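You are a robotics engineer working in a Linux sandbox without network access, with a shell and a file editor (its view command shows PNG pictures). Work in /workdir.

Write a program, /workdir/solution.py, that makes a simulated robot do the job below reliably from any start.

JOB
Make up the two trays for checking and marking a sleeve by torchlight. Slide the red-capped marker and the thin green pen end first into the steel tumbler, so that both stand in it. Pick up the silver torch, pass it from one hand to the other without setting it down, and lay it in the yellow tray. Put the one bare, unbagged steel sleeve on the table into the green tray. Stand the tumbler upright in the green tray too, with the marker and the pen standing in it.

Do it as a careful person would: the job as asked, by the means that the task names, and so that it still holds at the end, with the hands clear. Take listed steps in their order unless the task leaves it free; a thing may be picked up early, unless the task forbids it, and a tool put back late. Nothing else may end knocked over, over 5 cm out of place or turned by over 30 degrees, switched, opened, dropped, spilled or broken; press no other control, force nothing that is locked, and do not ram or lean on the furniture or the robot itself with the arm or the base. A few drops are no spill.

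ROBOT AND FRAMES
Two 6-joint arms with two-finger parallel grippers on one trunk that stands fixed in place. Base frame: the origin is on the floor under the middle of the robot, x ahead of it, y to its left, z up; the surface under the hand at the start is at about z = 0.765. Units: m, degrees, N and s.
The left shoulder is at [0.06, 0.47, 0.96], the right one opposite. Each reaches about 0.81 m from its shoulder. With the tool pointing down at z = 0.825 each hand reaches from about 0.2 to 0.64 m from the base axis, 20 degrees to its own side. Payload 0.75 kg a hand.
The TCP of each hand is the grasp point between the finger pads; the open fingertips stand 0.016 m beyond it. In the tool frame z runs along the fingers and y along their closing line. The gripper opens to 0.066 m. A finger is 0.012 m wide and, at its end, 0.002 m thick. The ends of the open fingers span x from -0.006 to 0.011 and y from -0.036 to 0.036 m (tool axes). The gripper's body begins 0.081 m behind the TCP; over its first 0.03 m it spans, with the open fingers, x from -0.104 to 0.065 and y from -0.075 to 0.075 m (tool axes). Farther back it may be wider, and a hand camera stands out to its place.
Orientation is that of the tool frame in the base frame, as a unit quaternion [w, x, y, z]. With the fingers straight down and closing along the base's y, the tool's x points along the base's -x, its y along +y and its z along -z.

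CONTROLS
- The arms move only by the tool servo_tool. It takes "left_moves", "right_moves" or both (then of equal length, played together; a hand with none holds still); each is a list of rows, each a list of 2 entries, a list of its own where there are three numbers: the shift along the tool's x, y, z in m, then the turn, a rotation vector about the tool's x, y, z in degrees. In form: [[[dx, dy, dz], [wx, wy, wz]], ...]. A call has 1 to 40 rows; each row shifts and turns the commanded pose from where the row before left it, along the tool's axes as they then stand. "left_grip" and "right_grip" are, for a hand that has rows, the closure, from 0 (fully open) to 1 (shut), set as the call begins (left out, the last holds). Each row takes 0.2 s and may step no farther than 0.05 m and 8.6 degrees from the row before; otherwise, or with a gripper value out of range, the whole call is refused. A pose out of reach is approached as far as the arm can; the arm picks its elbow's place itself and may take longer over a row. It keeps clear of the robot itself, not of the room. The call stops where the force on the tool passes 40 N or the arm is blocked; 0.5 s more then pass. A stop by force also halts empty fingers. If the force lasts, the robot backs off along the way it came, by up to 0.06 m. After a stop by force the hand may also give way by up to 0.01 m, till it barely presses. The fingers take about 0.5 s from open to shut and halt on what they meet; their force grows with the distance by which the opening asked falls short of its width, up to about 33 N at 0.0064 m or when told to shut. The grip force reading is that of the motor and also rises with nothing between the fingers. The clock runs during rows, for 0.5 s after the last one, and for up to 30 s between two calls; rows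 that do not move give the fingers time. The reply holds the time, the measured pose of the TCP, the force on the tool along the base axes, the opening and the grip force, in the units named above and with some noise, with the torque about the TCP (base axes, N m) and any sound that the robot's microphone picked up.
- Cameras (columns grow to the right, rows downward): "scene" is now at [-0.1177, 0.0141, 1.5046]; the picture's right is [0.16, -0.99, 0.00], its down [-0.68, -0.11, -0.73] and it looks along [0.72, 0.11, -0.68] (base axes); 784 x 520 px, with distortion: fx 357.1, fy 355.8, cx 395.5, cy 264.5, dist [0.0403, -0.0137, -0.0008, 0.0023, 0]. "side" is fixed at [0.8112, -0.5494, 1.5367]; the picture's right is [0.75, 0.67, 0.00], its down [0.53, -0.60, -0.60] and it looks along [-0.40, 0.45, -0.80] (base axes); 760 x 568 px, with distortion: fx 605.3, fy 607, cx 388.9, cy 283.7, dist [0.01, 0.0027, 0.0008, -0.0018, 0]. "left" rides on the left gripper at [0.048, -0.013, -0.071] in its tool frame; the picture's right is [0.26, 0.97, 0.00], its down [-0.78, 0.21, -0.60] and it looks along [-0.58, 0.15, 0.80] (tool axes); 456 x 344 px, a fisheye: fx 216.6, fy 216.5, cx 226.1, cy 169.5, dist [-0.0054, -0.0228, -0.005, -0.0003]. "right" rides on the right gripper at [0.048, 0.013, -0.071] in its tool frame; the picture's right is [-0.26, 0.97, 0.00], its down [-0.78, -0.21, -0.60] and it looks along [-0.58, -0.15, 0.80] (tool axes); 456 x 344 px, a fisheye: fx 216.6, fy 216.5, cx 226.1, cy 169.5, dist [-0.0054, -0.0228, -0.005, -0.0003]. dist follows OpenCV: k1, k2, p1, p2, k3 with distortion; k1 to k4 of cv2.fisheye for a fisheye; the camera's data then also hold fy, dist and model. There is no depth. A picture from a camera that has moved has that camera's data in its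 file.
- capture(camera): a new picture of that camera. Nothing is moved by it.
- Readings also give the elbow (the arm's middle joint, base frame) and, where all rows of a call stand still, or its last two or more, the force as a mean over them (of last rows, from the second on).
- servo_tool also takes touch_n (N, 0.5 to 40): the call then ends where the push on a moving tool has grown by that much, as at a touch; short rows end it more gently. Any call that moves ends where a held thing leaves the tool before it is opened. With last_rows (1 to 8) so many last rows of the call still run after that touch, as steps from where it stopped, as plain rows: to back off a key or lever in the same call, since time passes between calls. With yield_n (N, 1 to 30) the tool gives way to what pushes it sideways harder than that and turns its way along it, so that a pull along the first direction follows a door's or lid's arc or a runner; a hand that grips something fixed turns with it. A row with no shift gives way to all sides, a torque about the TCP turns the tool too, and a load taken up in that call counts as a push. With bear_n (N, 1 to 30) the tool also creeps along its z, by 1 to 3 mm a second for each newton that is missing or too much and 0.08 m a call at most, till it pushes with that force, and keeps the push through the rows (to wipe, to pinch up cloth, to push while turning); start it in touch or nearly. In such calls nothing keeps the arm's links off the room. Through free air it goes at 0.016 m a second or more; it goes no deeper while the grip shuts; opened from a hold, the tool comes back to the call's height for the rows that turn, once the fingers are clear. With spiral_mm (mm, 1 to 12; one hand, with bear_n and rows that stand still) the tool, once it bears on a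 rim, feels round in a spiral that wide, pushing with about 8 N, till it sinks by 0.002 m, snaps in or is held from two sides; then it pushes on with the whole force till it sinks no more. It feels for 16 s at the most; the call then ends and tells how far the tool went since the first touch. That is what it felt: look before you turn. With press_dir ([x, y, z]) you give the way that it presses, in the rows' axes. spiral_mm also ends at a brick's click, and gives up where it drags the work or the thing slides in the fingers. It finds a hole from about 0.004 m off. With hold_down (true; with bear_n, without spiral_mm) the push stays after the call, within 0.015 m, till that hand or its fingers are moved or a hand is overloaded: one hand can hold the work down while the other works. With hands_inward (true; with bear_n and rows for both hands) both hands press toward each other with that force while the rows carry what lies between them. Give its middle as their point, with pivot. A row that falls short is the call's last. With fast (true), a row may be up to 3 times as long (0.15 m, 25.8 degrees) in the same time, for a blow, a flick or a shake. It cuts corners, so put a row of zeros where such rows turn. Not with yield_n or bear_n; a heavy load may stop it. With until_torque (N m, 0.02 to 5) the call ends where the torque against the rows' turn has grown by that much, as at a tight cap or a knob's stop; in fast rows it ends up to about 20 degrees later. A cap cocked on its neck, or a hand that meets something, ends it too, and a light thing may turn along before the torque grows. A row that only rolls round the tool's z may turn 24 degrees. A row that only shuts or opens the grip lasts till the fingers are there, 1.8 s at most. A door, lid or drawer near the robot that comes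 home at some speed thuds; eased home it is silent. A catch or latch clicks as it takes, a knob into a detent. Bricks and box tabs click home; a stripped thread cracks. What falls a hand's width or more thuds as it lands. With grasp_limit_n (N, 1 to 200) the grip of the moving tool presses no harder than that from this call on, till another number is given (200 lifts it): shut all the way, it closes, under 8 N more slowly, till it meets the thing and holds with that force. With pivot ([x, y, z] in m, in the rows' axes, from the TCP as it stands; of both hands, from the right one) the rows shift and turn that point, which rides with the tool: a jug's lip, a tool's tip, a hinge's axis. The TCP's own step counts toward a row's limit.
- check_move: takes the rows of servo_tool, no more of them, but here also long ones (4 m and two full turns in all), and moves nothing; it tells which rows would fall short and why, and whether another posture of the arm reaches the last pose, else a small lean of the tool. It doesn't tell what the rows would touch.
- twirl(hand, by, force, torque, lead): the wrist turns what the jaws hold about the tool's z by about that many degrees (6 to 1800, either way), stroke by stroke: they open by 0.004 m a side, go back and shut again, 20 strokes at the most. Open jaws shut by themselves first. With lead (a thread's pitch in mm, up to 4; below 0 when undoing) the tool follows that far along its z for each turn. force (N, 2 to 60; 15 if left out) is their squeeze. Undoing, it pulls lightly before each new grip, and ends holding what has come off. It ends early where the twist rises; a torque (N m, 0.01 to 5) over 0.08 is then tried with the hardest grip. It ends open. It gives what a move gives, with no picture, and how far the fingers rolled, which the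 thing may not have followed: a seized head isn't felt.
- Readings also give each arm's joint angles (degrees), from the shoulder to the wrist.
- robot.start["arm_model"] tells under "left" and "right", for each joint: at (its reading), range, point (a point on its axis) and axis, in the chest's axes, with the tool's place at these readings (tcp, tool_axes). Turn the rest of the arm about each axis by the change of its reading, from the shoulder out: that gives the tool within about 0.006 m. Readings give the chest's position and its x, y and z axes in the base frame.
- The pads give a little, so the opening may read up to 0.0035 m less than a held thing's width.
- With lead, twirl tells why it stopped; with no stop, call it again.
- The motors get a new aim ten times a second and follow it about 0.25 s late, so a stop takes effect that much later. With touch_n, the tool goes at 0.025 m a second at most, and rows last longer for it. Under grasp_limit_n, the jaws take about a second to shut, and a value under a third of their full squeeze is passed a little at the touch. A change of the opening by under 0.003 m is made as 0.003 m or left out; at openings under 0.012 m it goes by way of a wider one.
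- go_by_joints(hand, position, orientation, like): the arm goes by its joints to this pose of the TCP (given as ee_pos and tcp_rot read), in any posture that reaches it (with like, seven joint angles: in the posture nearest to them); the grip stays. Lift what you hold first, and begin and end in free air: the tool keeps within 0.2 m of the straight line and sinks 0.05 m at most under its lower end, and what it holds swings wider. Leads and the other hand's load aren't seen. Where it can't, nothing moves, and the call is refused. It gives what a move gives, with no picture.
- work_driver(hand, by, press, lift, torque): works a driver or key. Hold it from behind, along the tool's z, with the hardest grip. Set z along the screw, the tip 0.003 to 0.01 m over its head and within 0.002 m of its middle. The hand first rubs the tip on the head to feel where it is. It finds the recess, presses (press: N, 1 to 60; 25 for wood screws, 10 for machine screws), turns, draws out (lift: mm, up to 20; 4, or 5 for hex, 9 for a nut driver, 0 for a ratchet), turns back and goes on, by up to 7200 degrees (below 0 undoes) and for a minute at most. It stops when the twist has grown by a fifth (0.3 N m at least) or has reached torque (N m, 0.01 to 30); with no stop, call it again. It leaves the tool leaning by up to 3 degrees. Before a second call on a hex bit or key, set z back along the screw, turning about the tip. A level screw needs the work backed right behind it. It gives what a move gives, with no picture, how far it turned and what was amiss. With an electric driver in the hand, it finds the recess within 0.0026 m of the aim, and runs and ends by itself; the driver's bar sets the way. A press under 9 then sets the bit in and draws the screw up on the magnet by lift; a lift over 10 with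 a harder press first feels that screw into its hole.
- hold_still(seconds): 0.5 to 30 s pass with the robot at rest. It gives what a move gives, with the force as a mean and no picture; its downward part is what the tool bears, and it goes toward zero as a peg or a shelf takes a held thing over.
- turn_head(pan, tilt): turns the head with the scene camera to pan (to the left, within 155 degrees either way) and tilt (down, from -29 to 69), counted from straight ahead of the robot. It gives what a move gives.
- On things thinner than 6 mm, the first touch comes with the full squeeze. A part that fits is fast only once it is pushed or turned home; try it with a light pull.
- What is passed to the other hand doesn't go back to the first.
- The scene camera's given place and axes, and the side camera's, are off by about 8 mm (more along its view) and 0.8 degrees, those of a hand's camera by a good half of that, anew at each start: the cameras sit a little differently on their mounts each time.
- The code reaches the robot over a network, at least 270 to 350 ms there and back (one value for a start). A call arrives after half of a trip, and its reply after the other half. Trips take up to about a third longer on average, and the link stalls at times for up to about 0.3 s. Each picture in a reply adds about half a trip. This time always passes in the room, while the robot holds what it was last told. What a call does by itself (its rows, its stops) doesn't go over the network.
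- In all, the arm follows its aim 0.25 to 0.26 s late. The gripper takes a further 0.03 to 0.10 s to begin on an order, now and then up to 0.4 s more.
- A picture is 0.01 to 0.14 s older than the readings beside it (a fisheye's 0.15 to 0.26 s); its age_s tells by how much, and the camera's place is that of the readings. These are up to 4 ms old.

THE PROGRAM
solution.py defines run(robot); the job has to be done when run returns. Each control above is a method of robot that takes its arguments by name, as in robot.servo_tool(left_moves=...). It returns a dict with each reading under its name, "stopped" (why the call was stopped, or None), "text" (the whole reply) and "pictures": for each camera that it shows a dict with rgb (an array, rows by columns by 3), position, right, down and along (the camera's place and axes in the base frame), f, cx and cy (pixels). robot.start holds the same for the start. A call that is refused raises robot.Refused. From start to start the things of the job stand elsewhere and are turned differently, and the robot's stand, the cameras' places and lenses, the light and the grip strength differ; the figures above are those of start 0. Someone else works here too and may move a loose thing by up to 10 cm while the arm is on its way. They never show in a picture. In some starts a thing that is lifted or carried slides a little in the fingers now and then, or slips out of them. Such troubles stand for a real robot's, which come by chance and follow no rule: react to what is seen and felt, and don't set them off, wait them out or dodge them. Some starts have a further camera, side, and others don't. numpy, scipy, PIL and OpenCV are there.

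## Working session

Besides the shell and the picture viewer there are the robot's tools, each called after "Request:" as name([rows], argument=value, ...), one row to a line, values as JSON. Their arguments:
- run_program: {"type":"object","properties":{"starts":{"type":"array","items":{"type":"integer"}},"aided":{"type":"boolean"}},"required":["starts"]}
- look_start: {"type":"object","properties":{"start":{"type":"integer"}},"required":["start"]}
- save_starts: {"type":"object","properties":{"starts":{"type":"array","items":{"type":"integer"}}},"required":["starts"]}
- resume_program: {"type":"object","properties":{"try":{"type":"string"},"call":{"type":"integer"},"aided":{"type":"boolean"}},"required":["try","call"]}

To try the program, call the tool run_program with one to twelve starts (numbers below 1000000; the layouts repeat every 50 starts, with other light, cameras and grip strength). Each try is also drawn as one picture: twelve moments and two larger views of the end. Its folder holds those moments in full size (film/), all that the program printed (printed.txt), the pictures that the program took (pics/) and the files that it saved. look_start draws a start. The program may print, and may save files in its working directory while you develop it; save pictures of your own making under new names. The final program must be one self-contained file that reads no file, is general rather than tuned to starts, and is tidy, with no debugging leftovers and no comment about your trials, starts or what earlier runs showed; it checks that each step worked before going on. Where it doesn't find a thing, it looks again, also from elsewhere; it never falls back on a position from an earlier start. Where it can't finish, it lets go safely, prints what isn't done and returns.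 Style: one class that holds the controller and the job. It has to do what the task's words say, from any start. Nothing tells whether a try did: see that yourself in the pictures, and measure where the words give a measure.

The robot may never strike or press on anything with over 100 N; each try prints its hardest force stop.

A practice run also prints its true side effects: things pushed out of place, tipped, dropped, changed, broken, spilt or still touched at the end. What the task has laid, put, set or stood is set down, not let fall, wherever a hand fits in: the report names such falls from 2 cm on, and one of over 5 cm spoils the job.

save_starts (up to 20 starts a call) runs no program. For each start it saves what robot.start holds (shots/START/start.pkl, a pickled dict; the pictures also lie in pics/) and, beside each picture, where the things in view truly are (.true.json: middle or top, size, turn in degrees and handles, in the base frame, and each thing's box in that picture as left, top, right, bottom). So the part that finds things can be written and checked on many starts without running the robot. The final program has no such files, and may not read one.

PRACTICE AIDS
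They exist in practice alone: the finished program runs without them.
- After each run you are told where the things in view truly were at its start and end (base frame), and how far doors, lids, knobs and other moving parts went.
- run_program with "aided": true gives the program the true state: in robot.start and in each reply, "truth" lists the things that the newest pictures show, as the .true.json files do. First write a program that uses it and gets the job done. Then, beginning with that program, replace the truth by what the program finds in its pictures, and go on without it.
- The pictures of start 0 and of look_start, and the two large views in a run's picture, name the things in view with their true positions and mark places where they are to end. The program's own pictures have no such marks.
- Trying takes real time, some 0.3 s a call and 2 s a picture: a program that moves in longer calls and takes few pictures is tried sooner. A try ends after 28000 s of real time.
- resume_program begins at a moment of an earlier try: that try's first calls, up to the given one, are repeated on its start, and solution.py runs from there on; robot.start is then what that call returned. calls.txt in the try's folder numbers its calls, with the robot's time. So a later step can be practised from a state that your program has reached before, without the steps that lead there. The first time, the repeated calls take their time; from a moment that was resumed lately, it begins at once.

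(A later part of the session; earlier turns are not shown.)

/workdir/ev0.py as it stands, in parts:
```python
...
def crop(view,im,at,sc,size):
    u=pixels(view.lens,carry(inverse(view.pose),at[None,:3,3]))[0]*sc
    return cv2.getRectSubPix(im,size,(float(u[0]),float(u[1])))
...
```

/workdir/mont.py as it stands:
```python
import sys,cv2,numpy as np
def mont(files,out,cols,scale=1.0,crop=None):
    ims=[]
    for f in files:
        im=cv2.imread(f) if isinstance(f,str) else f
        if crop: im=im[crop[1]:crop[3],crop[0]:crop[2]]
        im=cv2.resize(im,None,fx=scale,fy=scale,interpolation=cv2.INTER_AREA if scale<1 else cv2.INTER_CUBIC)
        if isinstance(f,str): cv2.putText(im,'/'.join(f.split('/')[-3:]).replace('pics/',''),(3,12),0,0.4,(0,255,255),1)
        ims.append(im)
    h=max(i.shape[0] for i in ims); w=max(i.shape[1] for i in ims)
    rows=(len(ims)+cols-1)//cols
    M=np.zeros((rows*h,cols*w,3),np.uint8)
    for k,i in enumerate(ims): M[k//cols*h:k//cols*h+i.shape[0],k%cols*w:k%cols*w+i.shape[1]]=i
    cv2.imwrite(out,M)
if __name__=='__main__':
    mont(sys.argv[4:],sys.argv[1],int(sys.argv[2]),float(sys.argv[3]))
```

Request:
run_program(starts=[501,503,506,510,515,519,523,529,532,536,540,545])

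```text
start 501: the program ran to its end; ended at 369 s after 154 calls; force stops 0; side effects: none; picture: runs/053_start501/film.png
truly, at the start (base frame, m): marker pen middle [0.42, -0.16, 0.774], turned 90.0 degrees; tumbler top [0.525, 0.048, 0.769], turned 100.0 degrees; pen middle [0.37, -0.201, 0.77], turned -96.0 degrees; torch middle [0.399, 0.194, 0.787], turned -145.0 degrees; yellow sample tray top [0.508, -0.17, 0.767], turned -89.0 degrees; bare steel sleeve middle [0.349, -0.014, 0.782], turned 165.0 degrees; green bore-ok tray top [0.56, 0.22, 0.767], turned 90.0 degrees; steel tumbler middle [0.525, 0.048, 0.814], turned 100.0 degrees; yellow sample tray middle [0.508, -0.17, 0.782], turned -89.0 degrees; green bore-ok tray middle [0.56, 0.22, 0.782], turned 90.0 degrees; bagged steel sleeve middle [0.713, -0.189, 0.783], turned -172.0 degrees; bagged steel sleeve middle [0.713, -0.265, 0.783], turned 112.0 degrees; bagged steel sleeve middle [0.703, -0.345, 0.783], turned 34.0 degrees; bagged steel sleeve middle [0.74, -0.115, 0.783], turned -70.0 degrees
truly, at the end (base frame, m): marker pen middle [0.572, 0.27, 0.838], turned 70.0 degrees; tumbler top [0.564, 0.261, 0.773], turned 149.0 degrees; pen middle [0.557, 0.249, 0.837], turned 103.0 degrees; torch middle [0.517, -0.179, 0.787], turned 93.0 degrees; yellow sample tray top [0.513, -0.178, 0.767], turned -91.0 degrees; bare steel sleeve middle [0.564, 0.178, 0.786], turned -111.0 degrees; green bore-ok tray top [0.56, 0.22, 0.767], turned 90.0 degrees; steel tumbler middle [0.564, 0.261, 0.818], turned 149.0 degrees; green water bottle middle [0.5, -0.72, 0.891], turned 90.0 degrees
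Done: both trays are made up.

start 503: the program ran to its end; ended at 415 s after 179 calls; force stops 0; side effects: none; picture: runs/053_start503/film.png
truly, at the start (base frame, m): marker pen middle [0.403, -0.273, 0.774], turned -81.0 degrees; tumbler top [0.598, -0.093, 0.769], turned 110.0 degrees; pen middle [0.343, -0.214, 0.77], turned 91.0 degrees; torch middle [0.373, 0.105, 0.787], turned -18.0 degrees; yellow sample tray top [0.525, -0.279, 0.767], turned 103.0 degrees; bare steel sleeve middle [0.38, -0.065, 0.782], turned 65.0 degrees; green bore-ok tray top [0.56, 0.12, 0.767], turned 90.0 degrees; steel tumbler middle [0.598, -0.093, 0.814], turned 110.0 degrees; green bore-ok tray middle [0.56, 0.12, 0.782], turned 90.0 degrees; yellow sample tray middle [0.525, -0.279, 0.782], turned 103.0 degrees; bagged steel sleeve middle [0.715, 0.16, 0.785], turned 130.0 degrees; milky bag middle [0.716, 0.178, 0.767]; milky bag middle [0.719, 0.168, 0.766]
truly, at the end (base frame, m): marker pen middle [0.579, 0.163, 0.84], turned 7.0 degrees; tumbler top [0.561, 0.162, 0.773], turned 177.0 degrees; pen middle [0.565, 0.148, 0.837], turned 157.0 degrees; torch middle [0.536, -0.287, 0.787], turned 106.0 degrees; yellow sample tray top [0.527, -0.285, 0.767], turned 103.0 degrees; bare steel sleeve middle [0.567, 0.075, 0.786], turned 104.0 degrees; green bore-ok tray top [0.56, 0.12, 0.767], turned 90.0 degrees; steel tumbler middle [0.561, 0.162, 0.818], turned 177.0 degrees; lid middle [0.5, -0.82, 1.013], turned 90.0 degrees; yellow sample tray middle [0.527, -0.285, 0.782], turned 103.0 degrees
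Done: both trays are made up.

start 506: the program ran to its end; ended at 377 s after 155 calls; force stops 0; side effects: none; picture: runs/053_start506/film.png
truly, at the start (base frame, m): marker pen middle [0.422, -0.227, 0.774], turned -107.0 degrees; tumbler top [0.458, 0.015, 0.769], turned -36.0 degrees; pen middle [0.344, -0.136, 0.77], turned 75.0 degrees; torch middle [0.38, 0.17, 0.787], turned -66.0 degrees; yellow sample tray top [0.554, -0.175, 0.767], turned 74.0 degrees; bare steel sleeve middle [0.328, 0.028, 0.782], turned 94.0 degrees; green bore-ok tray top [0.559, 0.21, 0.767], turned 93.0 degrees; steel tumbler middle [0.458, 0.015, 0.814], turned -36.0 degrees; green bore-ok tray middle [0.559, 0.21, 0.782], turned 93.0 degrees; yellow sample tray middle [0.554, -0.175, 0.782], turned 74.0 degrees; bagged steel sleeve middle [0.715, 0.26, 0.785], turned 130.0 degrees; milky bag middle [0.716, 0.278, 0.767]; milky bag middle [0.719, 0.268, 0.766]
truly, at the end (base frame, m): marker pen middle [0.576, 0.179, 0.84], turned 83.0 degrees; tumbler top [0.564, 0.167, 0.773], turned 26.0 degrees; pen middle [0.562, 0.154, 0.836], turned 119.0 degrees; torch middle [0.55, -0.185, 0.785], turned 73.0 degrees; yellow sample tray top [0.551, -0.184, 0.767], turned 74.0 degrees; bare steel sleeve middle [0.559, 0.251, 0.786], turned 130.0 degrees; green bore-ok tray top [0.559, 0.21, 0.767], turned 93.0 degrees; steel tumbler middle [0.564, 0.167, 0.818], turned 26.0 degrees; lid middle [0.5, -0.72, 1.013], turned 90.0 degrees; green water bottle middle [0.5, -0.72, 0.891], turned 90.0 degrees
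Done: both trays are made up.

start 510: the program ran to its end; ended at 449 s after 183 calls; force stops 0; side effects: none; picture: runs/053_start510/film.png
truly, at the start (base frame, m): marker pen middle [0.457, -0.187, 0.774], turned 71.0 degrees; tumbler top [0.521, 0.046, 0.769], turned 116.0 degrees; pen middle [0.385, -0.195, 0.77], turned -108.0 degrees; torch middle [0.362, 0.167, 0.787], turned -31.0 degrees; yellow sample tray top [0.57, -0.2, 0.767], turned 90.0 degrees; bare steel sleeve middle [0.442, -0.06, 0.782], turned 175.0 degrees; green bore-ok tray top [0.56, 0.22, 0.767], turned 90.0 degrees; steel tumbler middle [0.521, 0.046, 0.814], turned 116.0 degrees; yellow sample tray middle [0.57, -0.2, 0.782], turned 90.0 degrees; green bore-ok tray middle [0.56, 0.22, 0.782], turned 90.0 degrees; bagged steel sleeve middle [0.713, -0.189, 0.783], turned -172.0 degrees; bagged steel sleeve middle [0.713, -0.265, 0.783], turned 112.0 degrees; bagged steel sleeve middle [0.715, 0.26, 0.785], turned 130.0 degrees; bagged steel sleeve middle [0.74, -0.115, 0.783], turned -70.0 degrees; bagged steel sleeve middle [0.703, -0.345, 0.783], turned 34.0 degrees; milky bag middle [0.716, 0.278, 0.767]
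truly, at the end (base frame, m): marker pen middle [0.576, 0.273, 0.839], turned 62.0 degrees; tumbler top [0.564, 0.263, 0.773], turned 153.0 degrees; pen middle [0.551, 0.26, 0.836], turned 59.0 degrees; torch middle [0.576, -0.213, 0.787], turned 93.0 degrees; yellow sample tray top [0.57, -0.208, 0.767], turned 90.0 degrees; bare steel sleeve middle [0.561, 0.176, 0.786], turned -148.0 degrees; green bore-ok tray top [0.561, 0.22, 0.767], turned 90.0 degrees; steel tumbler middle [0.564, 0.263, 0.818], turned 153.0 degrees; lid middle [0.5, -0.72, 1.013], turned 90.0 degrees; green water bottle middle [0.5, -0.72, 0.891], turned 90.0 degrees
Setback: the right hand was stopped in row 10 (right hand): the held thing left the tool; the commanded pose is now the measured one.
Done: both trays are made up.

start 515: the program ran to its end; ended at 395 s after 158 calls; force stops 0; side effects: none; picture: runs/053_start515/film.png
truly, at the start (base frame, m): marker pen middle [0.477, -0.143, 0.774], turned 81.0 degrees; tumbler top [0.582, 0.041, 0.769], turned -79.0 degrees; pen middle [0.336, -0.073, 0.77], turned 125.0 degrees; torch middle [0.387, 0.24, 0.787], turned -8.0 degrees; yellow sample tray top [0.57, -0.15, 0.767], turned 90.0 degrees; bare steel sleeve middle [0.374, 0.073, 0.782], turned 139.0 degrees; green bore-ok tray top [0.553, 0.216, 0.767], turned -89.0 degrees; steel tumbler middle [0.582, 0.041, 0.814], turned -79.0 degrees; yellow sample tray middle [0.57, -0.15, 0.782], turned 90.0 degrees; green bore-ok tray middle [0.553, 0.216, 0.782], turned -89.0 degrees
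truly, at the end (base frame, m): marker pen middle [0.567, 0.246, 0.839], turned 163.0 degrees; tumbler top [0.555, 0.252, 0.773], turned -125.0 degrees; pen middle [0.569, 0.261, 0.837], turned -15.0 degrees; torch middle [0.568, -0.158, 0.786], turned 87.0 degrees; yellow sample tray top [0.564, -0.157, 0.767], turned 89.0 degrees; bare steel sleeve middle [0.555, 0.174, 0.786], turned 98.0 degrees; green bore-ok tray top [0.553, 0.216, 0.767], turned -89.0 degrees; steel tumbler middle [0.555, 0.252, 0.818], turned -125.0 degrees; lid middle [0.5, -0.67, 1.013], turned 90.0 degrees; green water bottle middle [0.5, -0.67, 0.891], turned 90.0 degrees
Setback: the left hand does not see the tumbler and the green tray as it expects.
Done: both trays are made up.

start 519: the program ran to its end; ended at 424 s after 173 calls; force stops 0; side effects: none; picture: runs/053_start519/film.png
truly, at the start (base frame, m): marker pen middle [0.456, -0.135, 0.774], turned 97.0 degrees; tumbler top [0.544, -0.031, 0.769], turned 110.0 degrees; pen middle [0.403, -0.233, 0.77], turned -81.0 degrees; torch middle [0.438, 0.229, 0.787], turned 64.0 degrees; yellow sample tray top [0.62, -0.2, 0.767], turned 90.0 degrees; bare steel sleeve middle [0.41, 0.034, 0.782], turned 163.0 degrees; green bore-ok tray top [0.588, 0.174, 0.767], turned 103.0 degrees; steel tumbler middle [0.544, -0.031, 0.814], turned 110.0 degrees; green bore-ok tray middle [0.588, 0.174, 0.782], turned 103.0 degrees; yellow sample tray middle [0.62, -0.2, 0.782], turned 90.0 degrees
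truly, at the end (base frame, m): marker pen middle [0.611, 0.126, 0.84], turned 178.0 degrees; tumbler top [0.6, 0.131, 0.773], turned 169.0 degrees; pen middle [0.595, 0.122, 0.836], turned 78.0 degrees; torch middle [0.64, -0.208, 0.787], turned 92.0 degrees; yellow sample tray top [0.617, -0.207, 0.767], turned 89.0 degrees; bare steel sleeve middle [0.588, 0.214, 0.786], turned -161.0 degrees; green bore-ok tray top [0.588, 0.174, 0.767], turned 103.0 degrees; steel tumbler middle [0.6, 0.131, 0.818], turned 169.0 degrees; lid middle [0.55, -0.72, 1.013], turned 90.0 degrees; green water bottle middle [0.55, -0.72, 0.891], turned 90.0 degrees
Setback: the right hand closed to 0.000 m on the marker.
Done: both trays are made up.

start 523: the program ran to its end; ended at 431 s after 183 calls; force stops 0; side effects: none; picture: runs/053_start523/film.png
truly, at the start (base frame, m): marker pen middle [0.325, -0.197, 0.774], turned -79.0 degrees; tumbler top [0.583, -0.041, 0.769], turned 175.0 degrees; pen middle [0.464, -0.172, 0.77], turned -80.0 degrees; torch middle [0.403, 0.207, 0.787], turned 46.0 degrees; yellow sample tray top [0.57, -0.2, 0.767], turned 90.0 degrees; bare steel sleeve middle [0.406, -0.013, 0.782], turned 68.0 degrees; green bore-ok tray top [0.56, 0.22, 0.767], turned 90.0 degrees; steel tumbler middle [0.583, -0.041, 0.814], turned 175.0 degrees; yellow sample tray middle [0.57, -0.2, 0.782], turned 90.0 degrees; green bore-ok tray middle [0.56, 0.22, 0.782], turned 90.0 degrees; bagged steel sleeve middle [0.713, -0.189, 0.783], turned -172.0 degrees; bagged steel sleeve middle [0.713, -0.265, 0.783], turned 112.0 degrees; bagged steel sleeve middle [0.74, -0.115, 0.783], turned -70.0 degrees; bagged steel sleeve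 middle [0.703, -0.345, 0.783], turned 34.0 degrees; bagged steel sleeve middle [0.778, -0.226, 0.783], turned -93.0 degrees; bagged steel sleeve middle [0.69, -0.425, 0.783], turned 53.0 degrees
truly, at the end (base frame, m): marker pen middle [0.575, 0.266, 0.84], turned 25.0 degrees; tumbler top [0.559, 0.255, 0.773], turned -99.0 degrees; pen middle [0.558, 0.268, 0.836], turned -116.0 degrees; torch middle [0.574, -0.208, 0.786], turned 87.0 degrees; yellow sample tray top [0.57, -0.207, 0.767], turned 90.0 degrees; bare steel sleeve middle [0.561, 0.178, 0.786], turned 87.0 degrees; green bore-ok tray top [0.56, 0.22, 0.767], turned 90.0 degrees; steel tumbler middle [0.559, 0.255, 0.818], turned -99.0 degrees; green water bottle middle [0.5, -0.72, 0.891], turned 90.0 degrees
Done: both trays are made up.

start 529: the program ran to its end; ended at 462 s after 185 calls; force stops 1, the hardest at 40 N; side effects: none; picture: runs/053_start529/film.png
truly, at the start (base frame, m): marker pen middle [0.342, -0.144, 0.774], turned -102.0 degrees; tumbler top [0.543, -0.051, 0.769], turned -126.0 degrees; pen middle [0.398, -0.321, 0.77], turned 11.0 degrees; torch middle [0.363, 0.155, 0.787], turned 54.0 degrees; yellow sample tray top [0.562, -0.259, 0.767], turned 99.0 degrees; bare steel sleeve middle [0.421, -0.047, 0.782], turned 163.0 degrees; green bore-ok tray top [0.541, 0.137, 0.767], turned -84.0 degrees; steel tumbler middle [0.543, -0.051, 0.814], turned -126.0 degrees; yellow sample tray middle [0.562, -0.259, 0.782], turned 99.0 degrees; green bore-ok tray middle [0.541, 0.137, 0.782], turned -84.0 degrees; bagged steel sleeve middle [0.713, -0.315, 0.783], turned 112.0 degrees; bagged steel sleeve middle [0.703, -0.395, 0.783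], turned 34.0 degrees; bagged steel sleeve middle [0.713, -0.239, 0.783], turned -172.0 degrees; bagged steel sleeve middle [0.69, -0.475, 0.783], turned 53.0 degrees; bagged steel sleeve middle [0.74, -0.165, 0.783], turned -70.0 degrees; bagged steel sleeve middle [0.778, -0.276, 0.783], turned -93.0 degrees
truly, at the end (base frame, m): marker pen middle [0.545, 0.191, 0.839], turned -73.0 degrees; tumbler top [0.538, 0.177, 0.773], turned -50.0 degrees; pen middle [0.545, 0.168, 0.836], turned -36.0 degrees; torch middle [0.585, -0.266, 0.787], turned -77.0 degrees; yellow sample tray top [0.559, -0.268, 0.767], turned 99.0 degrees; bare steel sleeve middle [0.552, 0.095, 0.786], turned -137.0 degrees; green bore-ok tray top [0.541, 0.137, 0.767], turned -84.0 degrees; steel tumbler middle [0.538, 0.177, 0.818], turned -50.0 degrees; lid middle [0.5, -0.77, 1.013], turned 90.0 degrees; green water bottle middle [0.5, -0.77, 0.891], turned 90.0 degrees
Setback: the left hand was stopped in row 3 (left hand): the force on the tool passed its limit at 40 N (the readings are from after the stop); the commanded pose is now the measured one.
Setback: the left hand does not see the tumbler and the green tray as it expects.
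Setback: the left hand does not see the tumbler and the green tray as it expects.
Done: both trays are made up.

start 532: the program ran to its end; ended at 501 s after 218 calls; force stops 0; side effects: none; picture: runs/053_start532/film.png
truly, at the start (base frame, m): marker pen middle [0.425, -0.257, 0.774], turned -92.0 degrees; tumbler top [0.653, -0.102, 0.769], turned -4.0 degrees; pen middle [0.324, -0.289, 0.77], turned 76.0 degrees; torch middle [0.376, 0.041, 0.787], turned -171.0 degrees; yellow sample tray top [0.54, -0.283, 0.767], turned 107.0 degrees; bare steel sleeve middle [0.353, -0.112, 0.782], turned -126.0 degrees; green bore-ok tray top [0.56, 0.12, 0.767], turned 90.0 degrees; steel tumbler middle [0.653, -0.102, 0.814], turned -4.0 degrees; yellow sample tray middle [0.54, -0.283, 0.782], turned 107.0 degrees; green bore-ok tray middle [0.56, 0.12, 0.782], turned 90.0 degrees
truly, at the end (base frame, m): marker pen middle [0.569, 0.169, 0.837], turned 82.0 degrees; tumbler top [0.564, 0.159, 0.773], turned -2.0 degrees; pen middle [0.55, 0.15, 0.836], turned -105.0 degrees; torch middle [0.552, -0.29, 0.787], turned 109.0 degrees; yellow sample tray top [0.544, -0.288, 0.767], turned 107.0 degrees; bare steel sleeve middle [0.565, 0.075, 0.786], turned -92.0 degrees; green bore-ok tray top [0.56, 0.12, 0.767], turned 90.0 degrees; steel tumbler middle [0.564, 0.159, 0.818], turned -2.0 degrees; lid middle [0.5, -0.82, 1.013], turned 90.0 degrees; yellow sample tray middle [0.544, -0.288, 0.782], turned 107.0 degrees
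Setback: the right hand was stopped in row 8 (right hand): the held thing left the tool; the commanded pose is now the measured one.
Setback: the right hand closed to 0.013 m on the tumbler.
Done: both trays are made up.

start 536: the program ran to its end; ended at 362 s after 151 calls; force stops 0; side effects: none; picture: runs/053_start536/film.png
truly, at the start (base frame, m): marker pen middle [0.42, -0.16, 0.774], turned 90.0 degrees; tumbler top [0.49, -0.003, 0.769], turned -86.0 degrees; pen middle [0.345, -0.24, 0.77], turned 110.0 degrees; torch middle [0.36, 0.177, 0.787], turned 93.0 degrees; yellow sample tray top [0.512, -0.223, 0.767], turned 86.0 degrees; bare steel sleeve middle [0.391, -0.005, 0.782], turned 152.0 degrees; green bore-ok tray top [0.553, 0.204, 0.767], turned -93.0 degrees; steel tumbler middle [0.49, -0.003, 0.814], turned -86.0 degrees; green bore-ok tray middle [0.553, 0.204, 0.782], turned -93.0 degrees; yellow sample tray middle [0.512, -0.223, 0.782], turned 86.0 degrees; bagged steel sleeve middle [0.715, 0.26, 0.785], turned 130.0 degrees; milky bag middle [0.716, 0.278, 0.767]; milky bag middle [0.719, 0.268, 0.766]
truly, at the end (base frame, m): marker pen middle [0.577, 0.245, 0.84], turned 16.0 degrees; tumbler top [0.558, 0.245, 0.773], turned -40.0 degrees; pen middle [0.557, 0.234, 0.835], turned 100.0 degrees; torch middle [0.517, -0.229, 0.787], turned 91.0 degrees; yellow sample tray top [0.512, -0.228, 0.767], turned 87.0 degrees; bare steel sleeve middle [0.557, 0.163, 0.786], turned 160.0 degrees; green bore-ok tray top [0.553, 0.204, 0.767], turned -93.0 degrees; steel tumbler middle [0.558, 0.245, 0.818], turned -40.0 degrees; green water bottle middle [0.5, -0.72, 0.891], turned 90.0 degrees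; yellow sample tray middle [0.512, -0.228, 0.782], turned 87.0 degrees
Done: both trays are made up.

start 540: the program ran to its end; ended at 559 s after 229 calls; force stops 0; side effects: none; picture: runs/053_start540/film.png
truly, at the start (base frame, m): marker pen middle [0.417, -0.123, 0.774], turned 24.0 degrees; tumbler top [0.573, -0.029, 0.769], turned 5.0 degrees; pen middle [0.319, -0.21, 0.77], turned -81.0 degrees; torch middle [0.362, 0.122, 0.787], turned 32.0 degrees; yellow sample tray top [0.57, -0.2, 0.767], turned 90.0 degrees; bare steel sleeve middle [0.45, -0.001, 0.782], turned -141.0 degrees; green bore-ok tray top [0.56, 0.22, 0.767], turned 90.0 degrees; steel tumbler middle [0.573, -0.029, 0.814], turned 5.0 degrees; yellow sample tray middle [0.57, -0.2, 0.782], turned 90.0 degrees; green bore-ok tray middle [0.56, 0.22, 0.782], turned 90.0 degrees; bagged steel sleeve middle [0.713, -0.189, 0.783], turned -172.0 degrees; bagged steel sleeve middle [0.713, -0.265, 0.783], turned 112.0 degrees; bagged steel sleeve middle [0.703, -0.345, 0.783], turned 34.0 degrees
truly, at the end (base frame, m): marker pen middle [0.57, 0.277, 0.839], turned 119.0 degrees; tumbler top [0.563, 0.261, 0.773], turned 47.0 degrees; pen middle [0.562, 0.25, 0.835], turned 94.0 degrees; torch middle [0.575, -0.208, 0.786], turned 87.0 degrees; yellow sample tray top [0.57, -0.207, 0.767], turned 90.0 degrees; bare steel sleeve middle [0.566, 0.172, 0.786], turned -133.0 degrees; green bore-ok tray top [0.56, 0.22, 0.767], turned 90.0 degrees; steel tumbler middle [0.563, 0.261, 0.818], turned 47.0 degrees; green water bottle middle [0.5, -0.72, 0.891], turned 90.0 degrees
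Setback: the right hand closed to 0.000 m on the marker.
Setback: the right hand closed to 0.012 m on the tumbler.
Setback: the left hand closed to 0.017 m on the tumbler.
Done: both trays are made up.

start 545: the program ran to its end; ended at 467 s after 196 calls; force stops 0; side effects: none; picture: runs/053_start545/film.png
truly, at the start (base frame, m): marker pen middle [0.409, -0.112, 0.774], turned 89.0 degrees; tumbler top [0.636, 0.14, 0.769], turned -178.0 degrees; pen middle [0.374, -0.134, 0.77], turned 93.0 degrees; torch middle [0.375, 0.322, 0.787], turned -108.0 degrees; yellow sample tray top [0.57, -0.067, 0.767], turned -74.0 degrees; bare steel sleeve middle [0.383, 0.099, 0.782], turned -57.0 degrees; green bore-ok tray top [0.56, 0.32, 0.767], turned 90.0 degrees; steel tumbler middle [0.636, 0.14, 0.814], turned -178.0 degrees; green bore-ok tray middle [0.56, 0.32, 0.782], turned 90.0 degrees; yellow sample tray middle [0.57, -0.067, 0.782], turned -74.0 degrees; bagged steel sleeve middle [0.715, 0.36, 0.785], turned 130.0 degrees
truly, at the end (base frame, m): marker pen middle [0.563, 0.378, 0.84], turned 138.0 degrees; tumbler top [0.567, 0.362, 0.773], turned 174.0 degrees; pen middle [0.557, 0.368, 0.836], turned 132.0 degrees; torch middle [0.582, -0.074, 0.785], turned 105.0 degrees; yellow sample tray top [0.571, -0.072, 0.767], turned -75.0 degrees; bare steel sleeve middle [0.562, 0.278, 0.786], turned -36.0 degrees; green bore-ok tray top [0.56, 0.32, 0.767], turned 90.0 degrees; steel tumbler middle [0.567, 0.362, 0.818], turned 174.0 degrees; lid middle [0.5, -0.62, 1.013], turned 90.0 degrees; green water bottle middle [0.5, -0.62, 0.891], turned 90.0 degrees; green bore-ok tray middle [0.56, 0.32, 0.782],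 turned 90.0 degrees
Setback: the left hand closed to 0.011 m on the tumbler.
Done: both trays are made up.
```

```bash
cd /workdir && cat chk.py && ls runs | grep '^053' && cmp solution.py final_v3.py && echo same
```

```text
import glob,json,cv2,numpy as np,sys
from mont import mont
ends,hand=[],[]
for s in [300, 305, 309, 314, 318, 322, 327, 331, 333, 339, 341, 346]:
    d=f'runs/047_start{s}/pics/'
    fs=sorted(f for f in glob.glob(d+'*.png') if '/000_' not in f)
    cams=[f.split('_')[-1][:-4] for f in fs]
    last=[f for f,c in zip(fs,cams) if c=='scene'][-1]
    im=cv2.imread(last)[185:305,170:610]
    im=cv2.resize(im,None,fx=1.45,fy=1.45,interpolation=cv2.INTER_CUBIC)
    cv2.putText(im,str(s),(4,22),0,0.8,(0,0,255),2); ends.append(im)
    k=[i for i in range(1,len(fs)) if {cams[i-1],cams[i]}=={'left','right'}]
    print(s,[(fs[i-1][-14:],fs[i][-14:]) for i in k], ''.join(c[0] for c in cams))
    i=k[0]
    for j in (i,i+1):
        im=cv2.imread(fs[j]); im=cv2.resize(im,None,fx=0.6,fy=0.6,interpolation=cv2.INTER_AREA)
        z=json.load(open(fs[j][:-3]+'json'))['position'][2]
        cv2.putText(im,f'{s} {fs[j].split("/")[-1]}',(4,16),0,0.55,(0,255,255),2); hand.append(im)
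mont(ends,"v/a.png",3); mont(hand,'v/b.png',6)
053_start501
053_start503
053_start506
053_start510
053_start515
053_start519
053_start523
053_start529
053_start532
053_start536
053_start540
053_start545
same
```

```bash
cd /workdir && sed -i 's/\[300, 305, 309, 314, 318, 322, 327, 331, 333, 339, 341, 346\]/[501, 503, 506, 510, 515, 519, 523, 529, 532, 536, 540, 545]/; s/runs\/047_/runs\/053_/' chk.py && python3 chk.py; for s in 510 532 529; do echo "== $s"; cat runs/053_start$s/printed.txt; ls runs/053_start$s; done
```

```text
501 [('s/096_left.png', '/098_right.png')] ssrrrrrrssrrrrrrslslllllrrrrssllllllsslllllllss
503 [('s/099_left.png', '/101_right.png')] ssrrrrrrssrrrrrrsslllllrrrrssllllllssrrrrsllllllllss
506 [('s/095_left.png', '/099_right.png')] ssrrrrrrssrrrrrrsslllllrrrrssllllllsslllllllssl
510 [('s/122_left.png', '/124_right.png')] ssrrrrsrrrrrrssrrrrrrslslllllrrrrssllllllsslllllllssl
515 [('s/096_left.png', '/099_right.png')] ssrrrrrrssllllllsslllllrrrrssllllllssllllllslllss
519 [('s/116_left.png', '/119_right.png')] ssrrsrrrrrrssrrrrrrsrslllllrrrrssllllllsslllllllssl
523 [('s/099_left.png', '/103_right.png')] ssrrrrrrssrrrrrrsrslllllrrrrssllllllssrrrrrslllllllss
529 [('s/097_left.png', '/100_right.png')] ssrrrrrrssrrrrrrsrslllllrrrrssllllllsslllllsllsslllllllss
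532 [('s/120_left.png', '/122_right.png')] ssrrrrrrssrrrrsrrrrrrsrslllllrrrrssllllllssrrsrrrrsllllllllssl
536 [('s/098_left.png', '/101_right.png')] ssrrrrrrssrrrrrrslslllllrrrrssllllllsslllllllss
540 [('s/122_left.png', '/126_right.png')] ssrrsrrrrrrssrrrrrrsrslllllrrrrssllllllssrrsllsrrrrslllllllss
545 [('s/123_left.png', '/126_right.png')] ssrrrrsllllllsslllllllslslllllrrrrssllllllssllslllllllss
== 510
Setback: the right hand was stopped in row 10 (right hand): the held thing left the tool; the commanded pose is now the measured one.
Done: both trays are made up.
calls.txt
film
film.png
pics
printed.txt
solution.py
== 532
Setback: the right hand was stopped in row 8 (right hand): the held thing left the tool; the commanded pose is now the measured one.
Setback: the right hand closed to 0.013 m on the tumbler.
Done: both trays are made up.
calls.txt
film
film.png
pics
printed.txt
solution.py
== 529
Setback: the left hand was stopped in row 3 (left hand): the force on the tool passed its limit at 40 N (the readings are from after the stop); the commanded pose is now the measured one.
Setback: the left hand does not see the tumbler and the green tray as it expects.
Setback: the left hand does not see the tumbler and the green tray as it expects.
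Done: both trays are made up.
calls.txt
film
film.png
pics
printed.txt
solution.py
```

View /workdir/v/a.png

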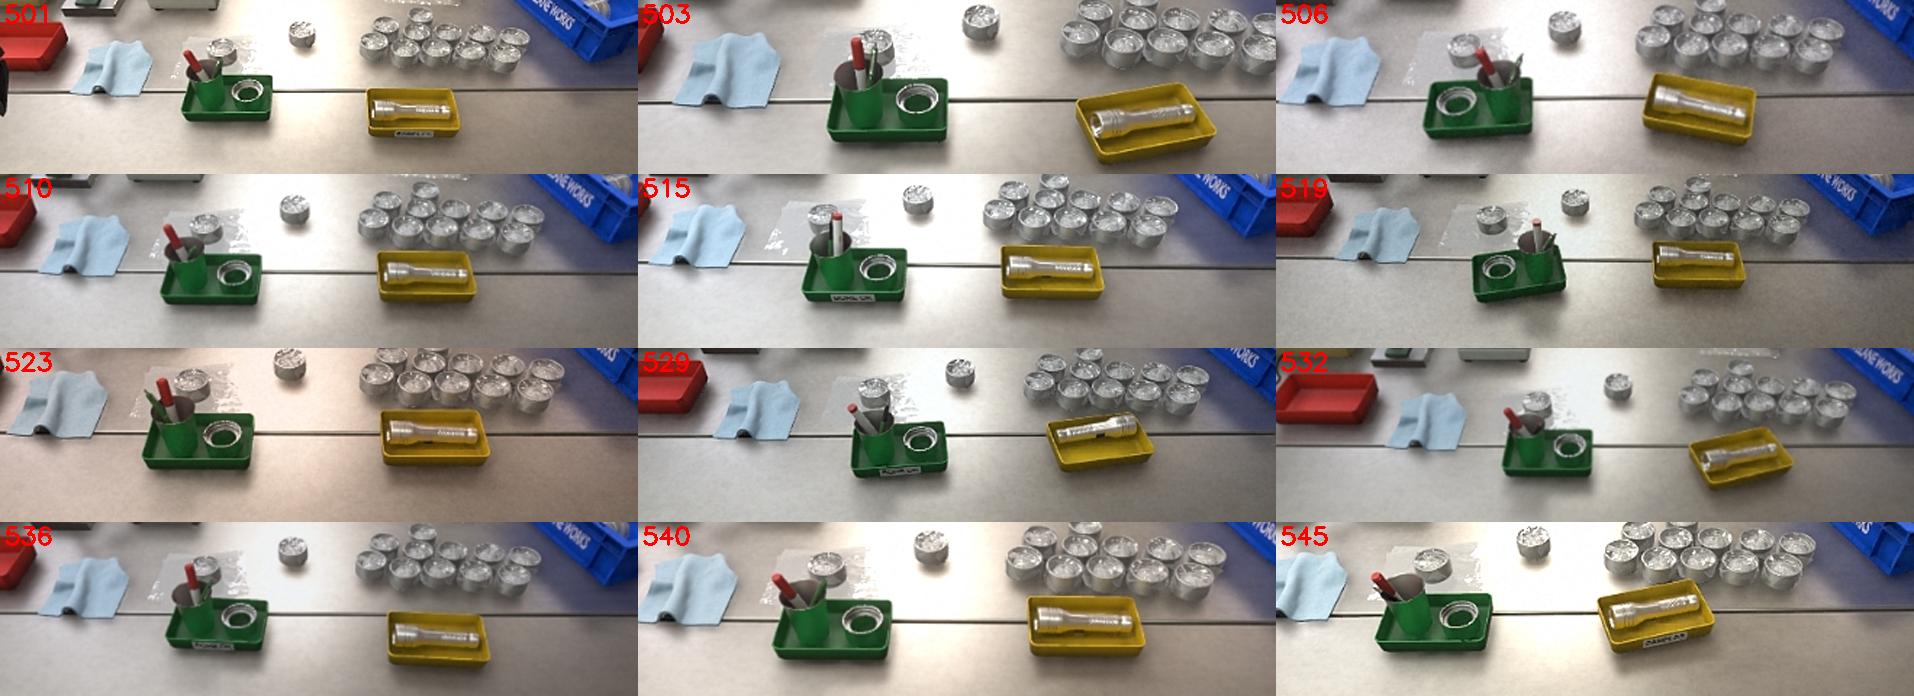

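View /workdir/v/b.png

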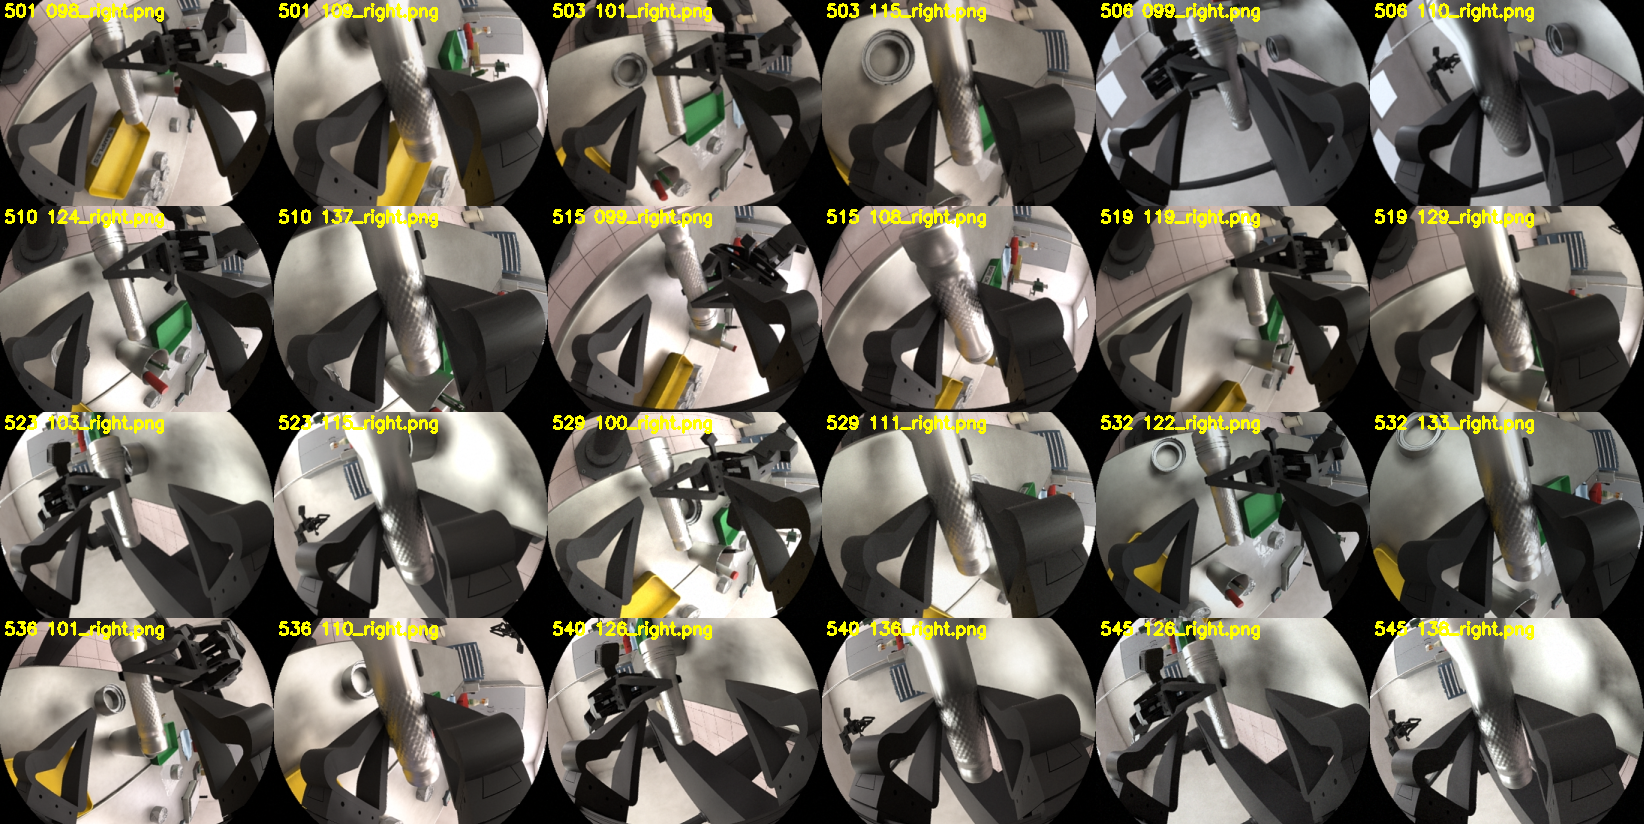

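```bash
cd /workdir && for s in 501 503 506 510 515 519 523 529 532 536 540 545; do echo "== $s"; cut -c1-170 runs/053_start$s/printed.txt; done; ls runs/053_start529/film runs/053_start529/pics | grep -v json | tr '\n' ' '; echo; ls runs/053_start510/pics | grep -v json | head -20 | tr '\n' ' '; echo; ls runs/053_start532/pics | grep -v json | head -26 | tr '\n' ' '; echo;  ls runs/053_start545/pics | grep -v json | head -20 | tr '\n' ' '
```

```text
== 501
Done: both trays are made up.
== 503
Done: both trays are made up.
== 506
Done: both trays are made up.
== 510
Setback: the right hand was stopped in row 10 (right hand): the held thing left the tool; the commanded pose is now the measured one.
Done: both trays are made up.
== 515
Setback: the left hand does not see the tumbler and the green tray as it expects.
Done: both trays are made up.
== 519
Setback: the right hand closed to 0.000 m on the marker.
Done: both trays are made up.
== 523
Done: both trays are made up.
== 529
Setback: the left hand was stopped in row 3 (left hand): the force on the tool passed its limit at 40 N (the readings are from after the stop); the commanded pose is now 
Setback: the left hand does not see the tumbler and the green tray as it expects.
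Setback: the left hand does not see the tumbler and the green tray as it expects.
Done: both trays are made up.
== 532
Setback: the right hand was stopped in row 8 (right hand): the held thing left the tool; the commanded pose is now the measured one.
Setback: the right hand closed to 0.013 m on the tumbler.
Done: both trays are made up.
== 536
Done: both trays are made up.
== 540
Setback: the right hand closed to 0.000 m on the marker.
Setback: the right hand closed to 0.012 m on the tumbler.
Setback: the left hand closed to 0.017 m on the tumbler.
Done: both trays are made up.
== 545
Setback: the left hand closed to 0.011 m on the tumbler.
Done: both trays are made up.
runs/053_start529/film: 00_0s.png 01_34s.png 02_75s.png 03_91s.png 04_113s.png 05_163s.png 06_199s.png 07_271s.png 08_311s.png 09_378s.png 10_460s.png 11_462s.png  runs/053_start529/pics: 000_left.png 000_right.png 000_scene.png 000_side.png 005_scene.png 006_scene.png 009_right.png 011_right.png 023_right.png 025_right.png 028_right.png 031_right.png 042_scene.png 043_scene.png 046_right.png 048_right.png 059_right.png 062_right.png 065_right.png 067_right.png 078_scene.png 080_right.png 083_scene.png 085_left.png 088_left.png 092_left.png 095_left.png 097_left.png 100_right.png 111_right.png 114_right.png 116_right.png 126_scene.png 127_scene.png 129_left.png 131_left.png 136_left.png 139_left.png 141_left.png 144_left.png 153_scene.png 154_scene.png 156_left.png 158_left.png 165_left.png 169_left.png 172_left.png 174_scene.png 176_left.png 178_left.png 181_scene.png 191_scene.png 193_left.png 195_left.png 201_left.png 204_left.png 206_left.png 208_left.png 212_left.png 218_scene.png 219_scene.png 
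000_left.png 000_right.png 000_scene.png 000_side.png 005_scene.png 006_scene.png 009_right.png 011_right.png 020_right.png 023_right.png 031_scene.png 034_right.png 036_right.png 048_right.png 050_right.png 053_right.png 055_right.png 066_scene.png 067_scene.png 069_right.png 
000_left.png 000_right.png 000_scene.png 000_side.png 005_scene.png 006_scene.png 009_right.png 011_right.png 023_right.png 025_right.png 028_right.png 031_right.png 042_scene.png 043_scene.png 046_right.png 048_right.png 059_right.png 062_right.png 070_scene.png 072_right.png 075_right.png 083_right.png 085_right.png 088_right.png 090_right.png 100_scene.png 
000_left.png 000_right.png 000_scene.png 000_side.png 005_scene.png 006_scene.png 009_right.png 011_right.png 021_right.png 024_right.png 036_scene.png 039_left.png 041_left.png 051_left.png 054_left.png 058_left.png 061_left.png 071_scene.png 072_scene.png 074_left.png 
```

View /workdir/runs/053_start529/film.png

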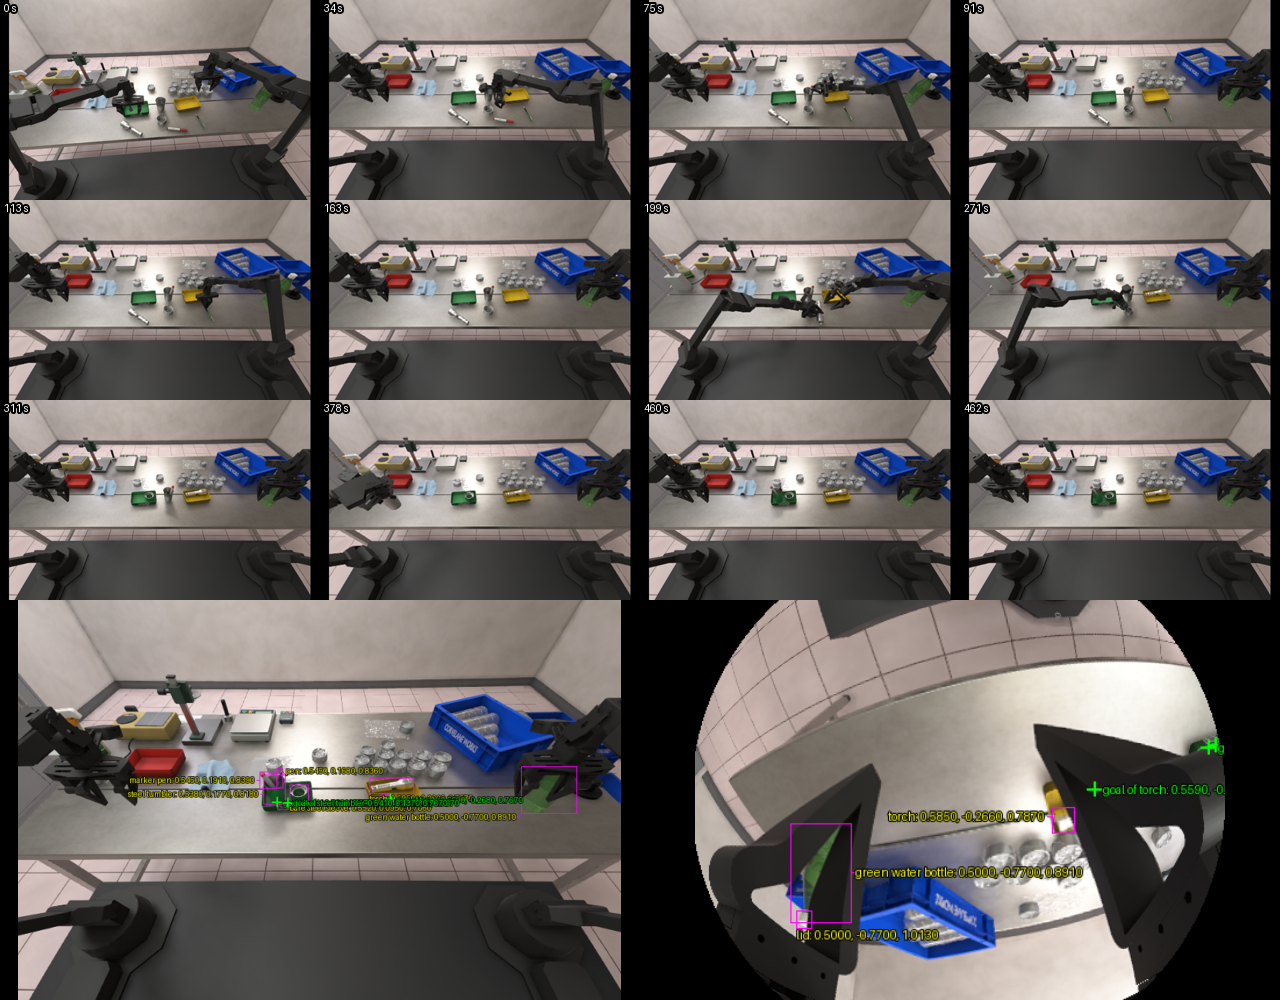

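```bash
cd /workdir && cat > chk2.py <<'E'
import cv2
from mont import mont
def g(s,n,crop=None):
    im=cv2.imread(f'runs/053_start{s}/pics/{n}.png')
    if crop: im=im[crop[0]:crop[1],crop[2]:crop[3]]
    im=cv2.resize(im,(456,344),interpolation=cv2.INTER_CUBIC)
    cv2.putText(im,f'{s} {n}',(4,20),0,0.7,(0,0,255),2); return im
c=(190,380,280,532)
ims=[g(529,'219_scene',(200,305,440,580)),g(510,'020_right'),g(510,'023_right'),g(510,'031_scene',c),
     g(532,'059_right'),g(532,'062_right'),g(532,'070_scene',c),g(532,'043_scene',c),
     g(545,'006_scene',c),g(545,'021_right'),g(545,'024_right'),g(545,'036_scene',c)]
mont(ims,'v/c.png',4)
E
python3 chk2.py; sed -n 19,37p runs/053_start545/calls.txt | cut -c1-200; echo; sed -n 22,31p runs/053_start510/calls.txt | cut -c1-200; echo; sed -n 61,70p runs/053_start532/calls.txt | cut -c1-200; echo; sed -n 156,176p runs/053_start529/calls.txt | cut -c1-200
```

```text
19 55.7 s capture
20 61.5 s servo_tool
21 62.9 s servo_tool
22 65.4 s servo_tool
23 66.8 s servo_tool
24 68.2 s servo_tool
25 71.2 s servo_tool
26 79.9 s servo_tool
27 81.1 s servo_tool
28 81.4 s capture
29 91.5 s servo_tool
30 91.8 s capture
31 94.4 s servo_tool
32 94.7 s capture
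33 96.6 s servo_tool
34 98.2 s servo_tool
35 100.1 s servo_tool
36 102.5 s servo_tool
37 103.7 s servo_tool

22 69.5 s servo_tool
23 70.8 s servo_tool
24 71.2 s capture
25 78.8 s servo_tool
26 79.2 s capture
27 82.6 s servo_tool
28 82.9 s capture
29 85.7 s servo_tool
30 87.4 s servo_tool
31 89.3 s servo_tool

61 144.9 s servo_tool
62 146.1 s servo_tool
63 147.5 s servo_tool
64 148.7 s servo_tool
65 148.9 s capture
66 152.1 s servo_tool
67 152.3 s capture
68 158.9 s servo_tool
69 159.2 s capture
70 163.9 s servo_tool

156 396.2 s servo_tool
157 402.5 s servo_tool
158 403.8 s servo_tool
159 404.2 s capture
160 412.2 s servo_tool
161 412.6 s capture
162 415.5 s servo_tool
163 415.8 s capture
164 417.9 s servo_tool
165 419.6 s servo_tool
166 421.5 s servo_tool
167 423.8 s servo_tool
168 425.0 s servo_tool
169 425.4 s capture
170 428.7 s servo_tool
171 429.1 s capture
172 435.1 s servo_tool
173 435.4 s capture
174 438.8 s servo_tool
175 439.1 s capture
176 442.0 s servo_tool
```

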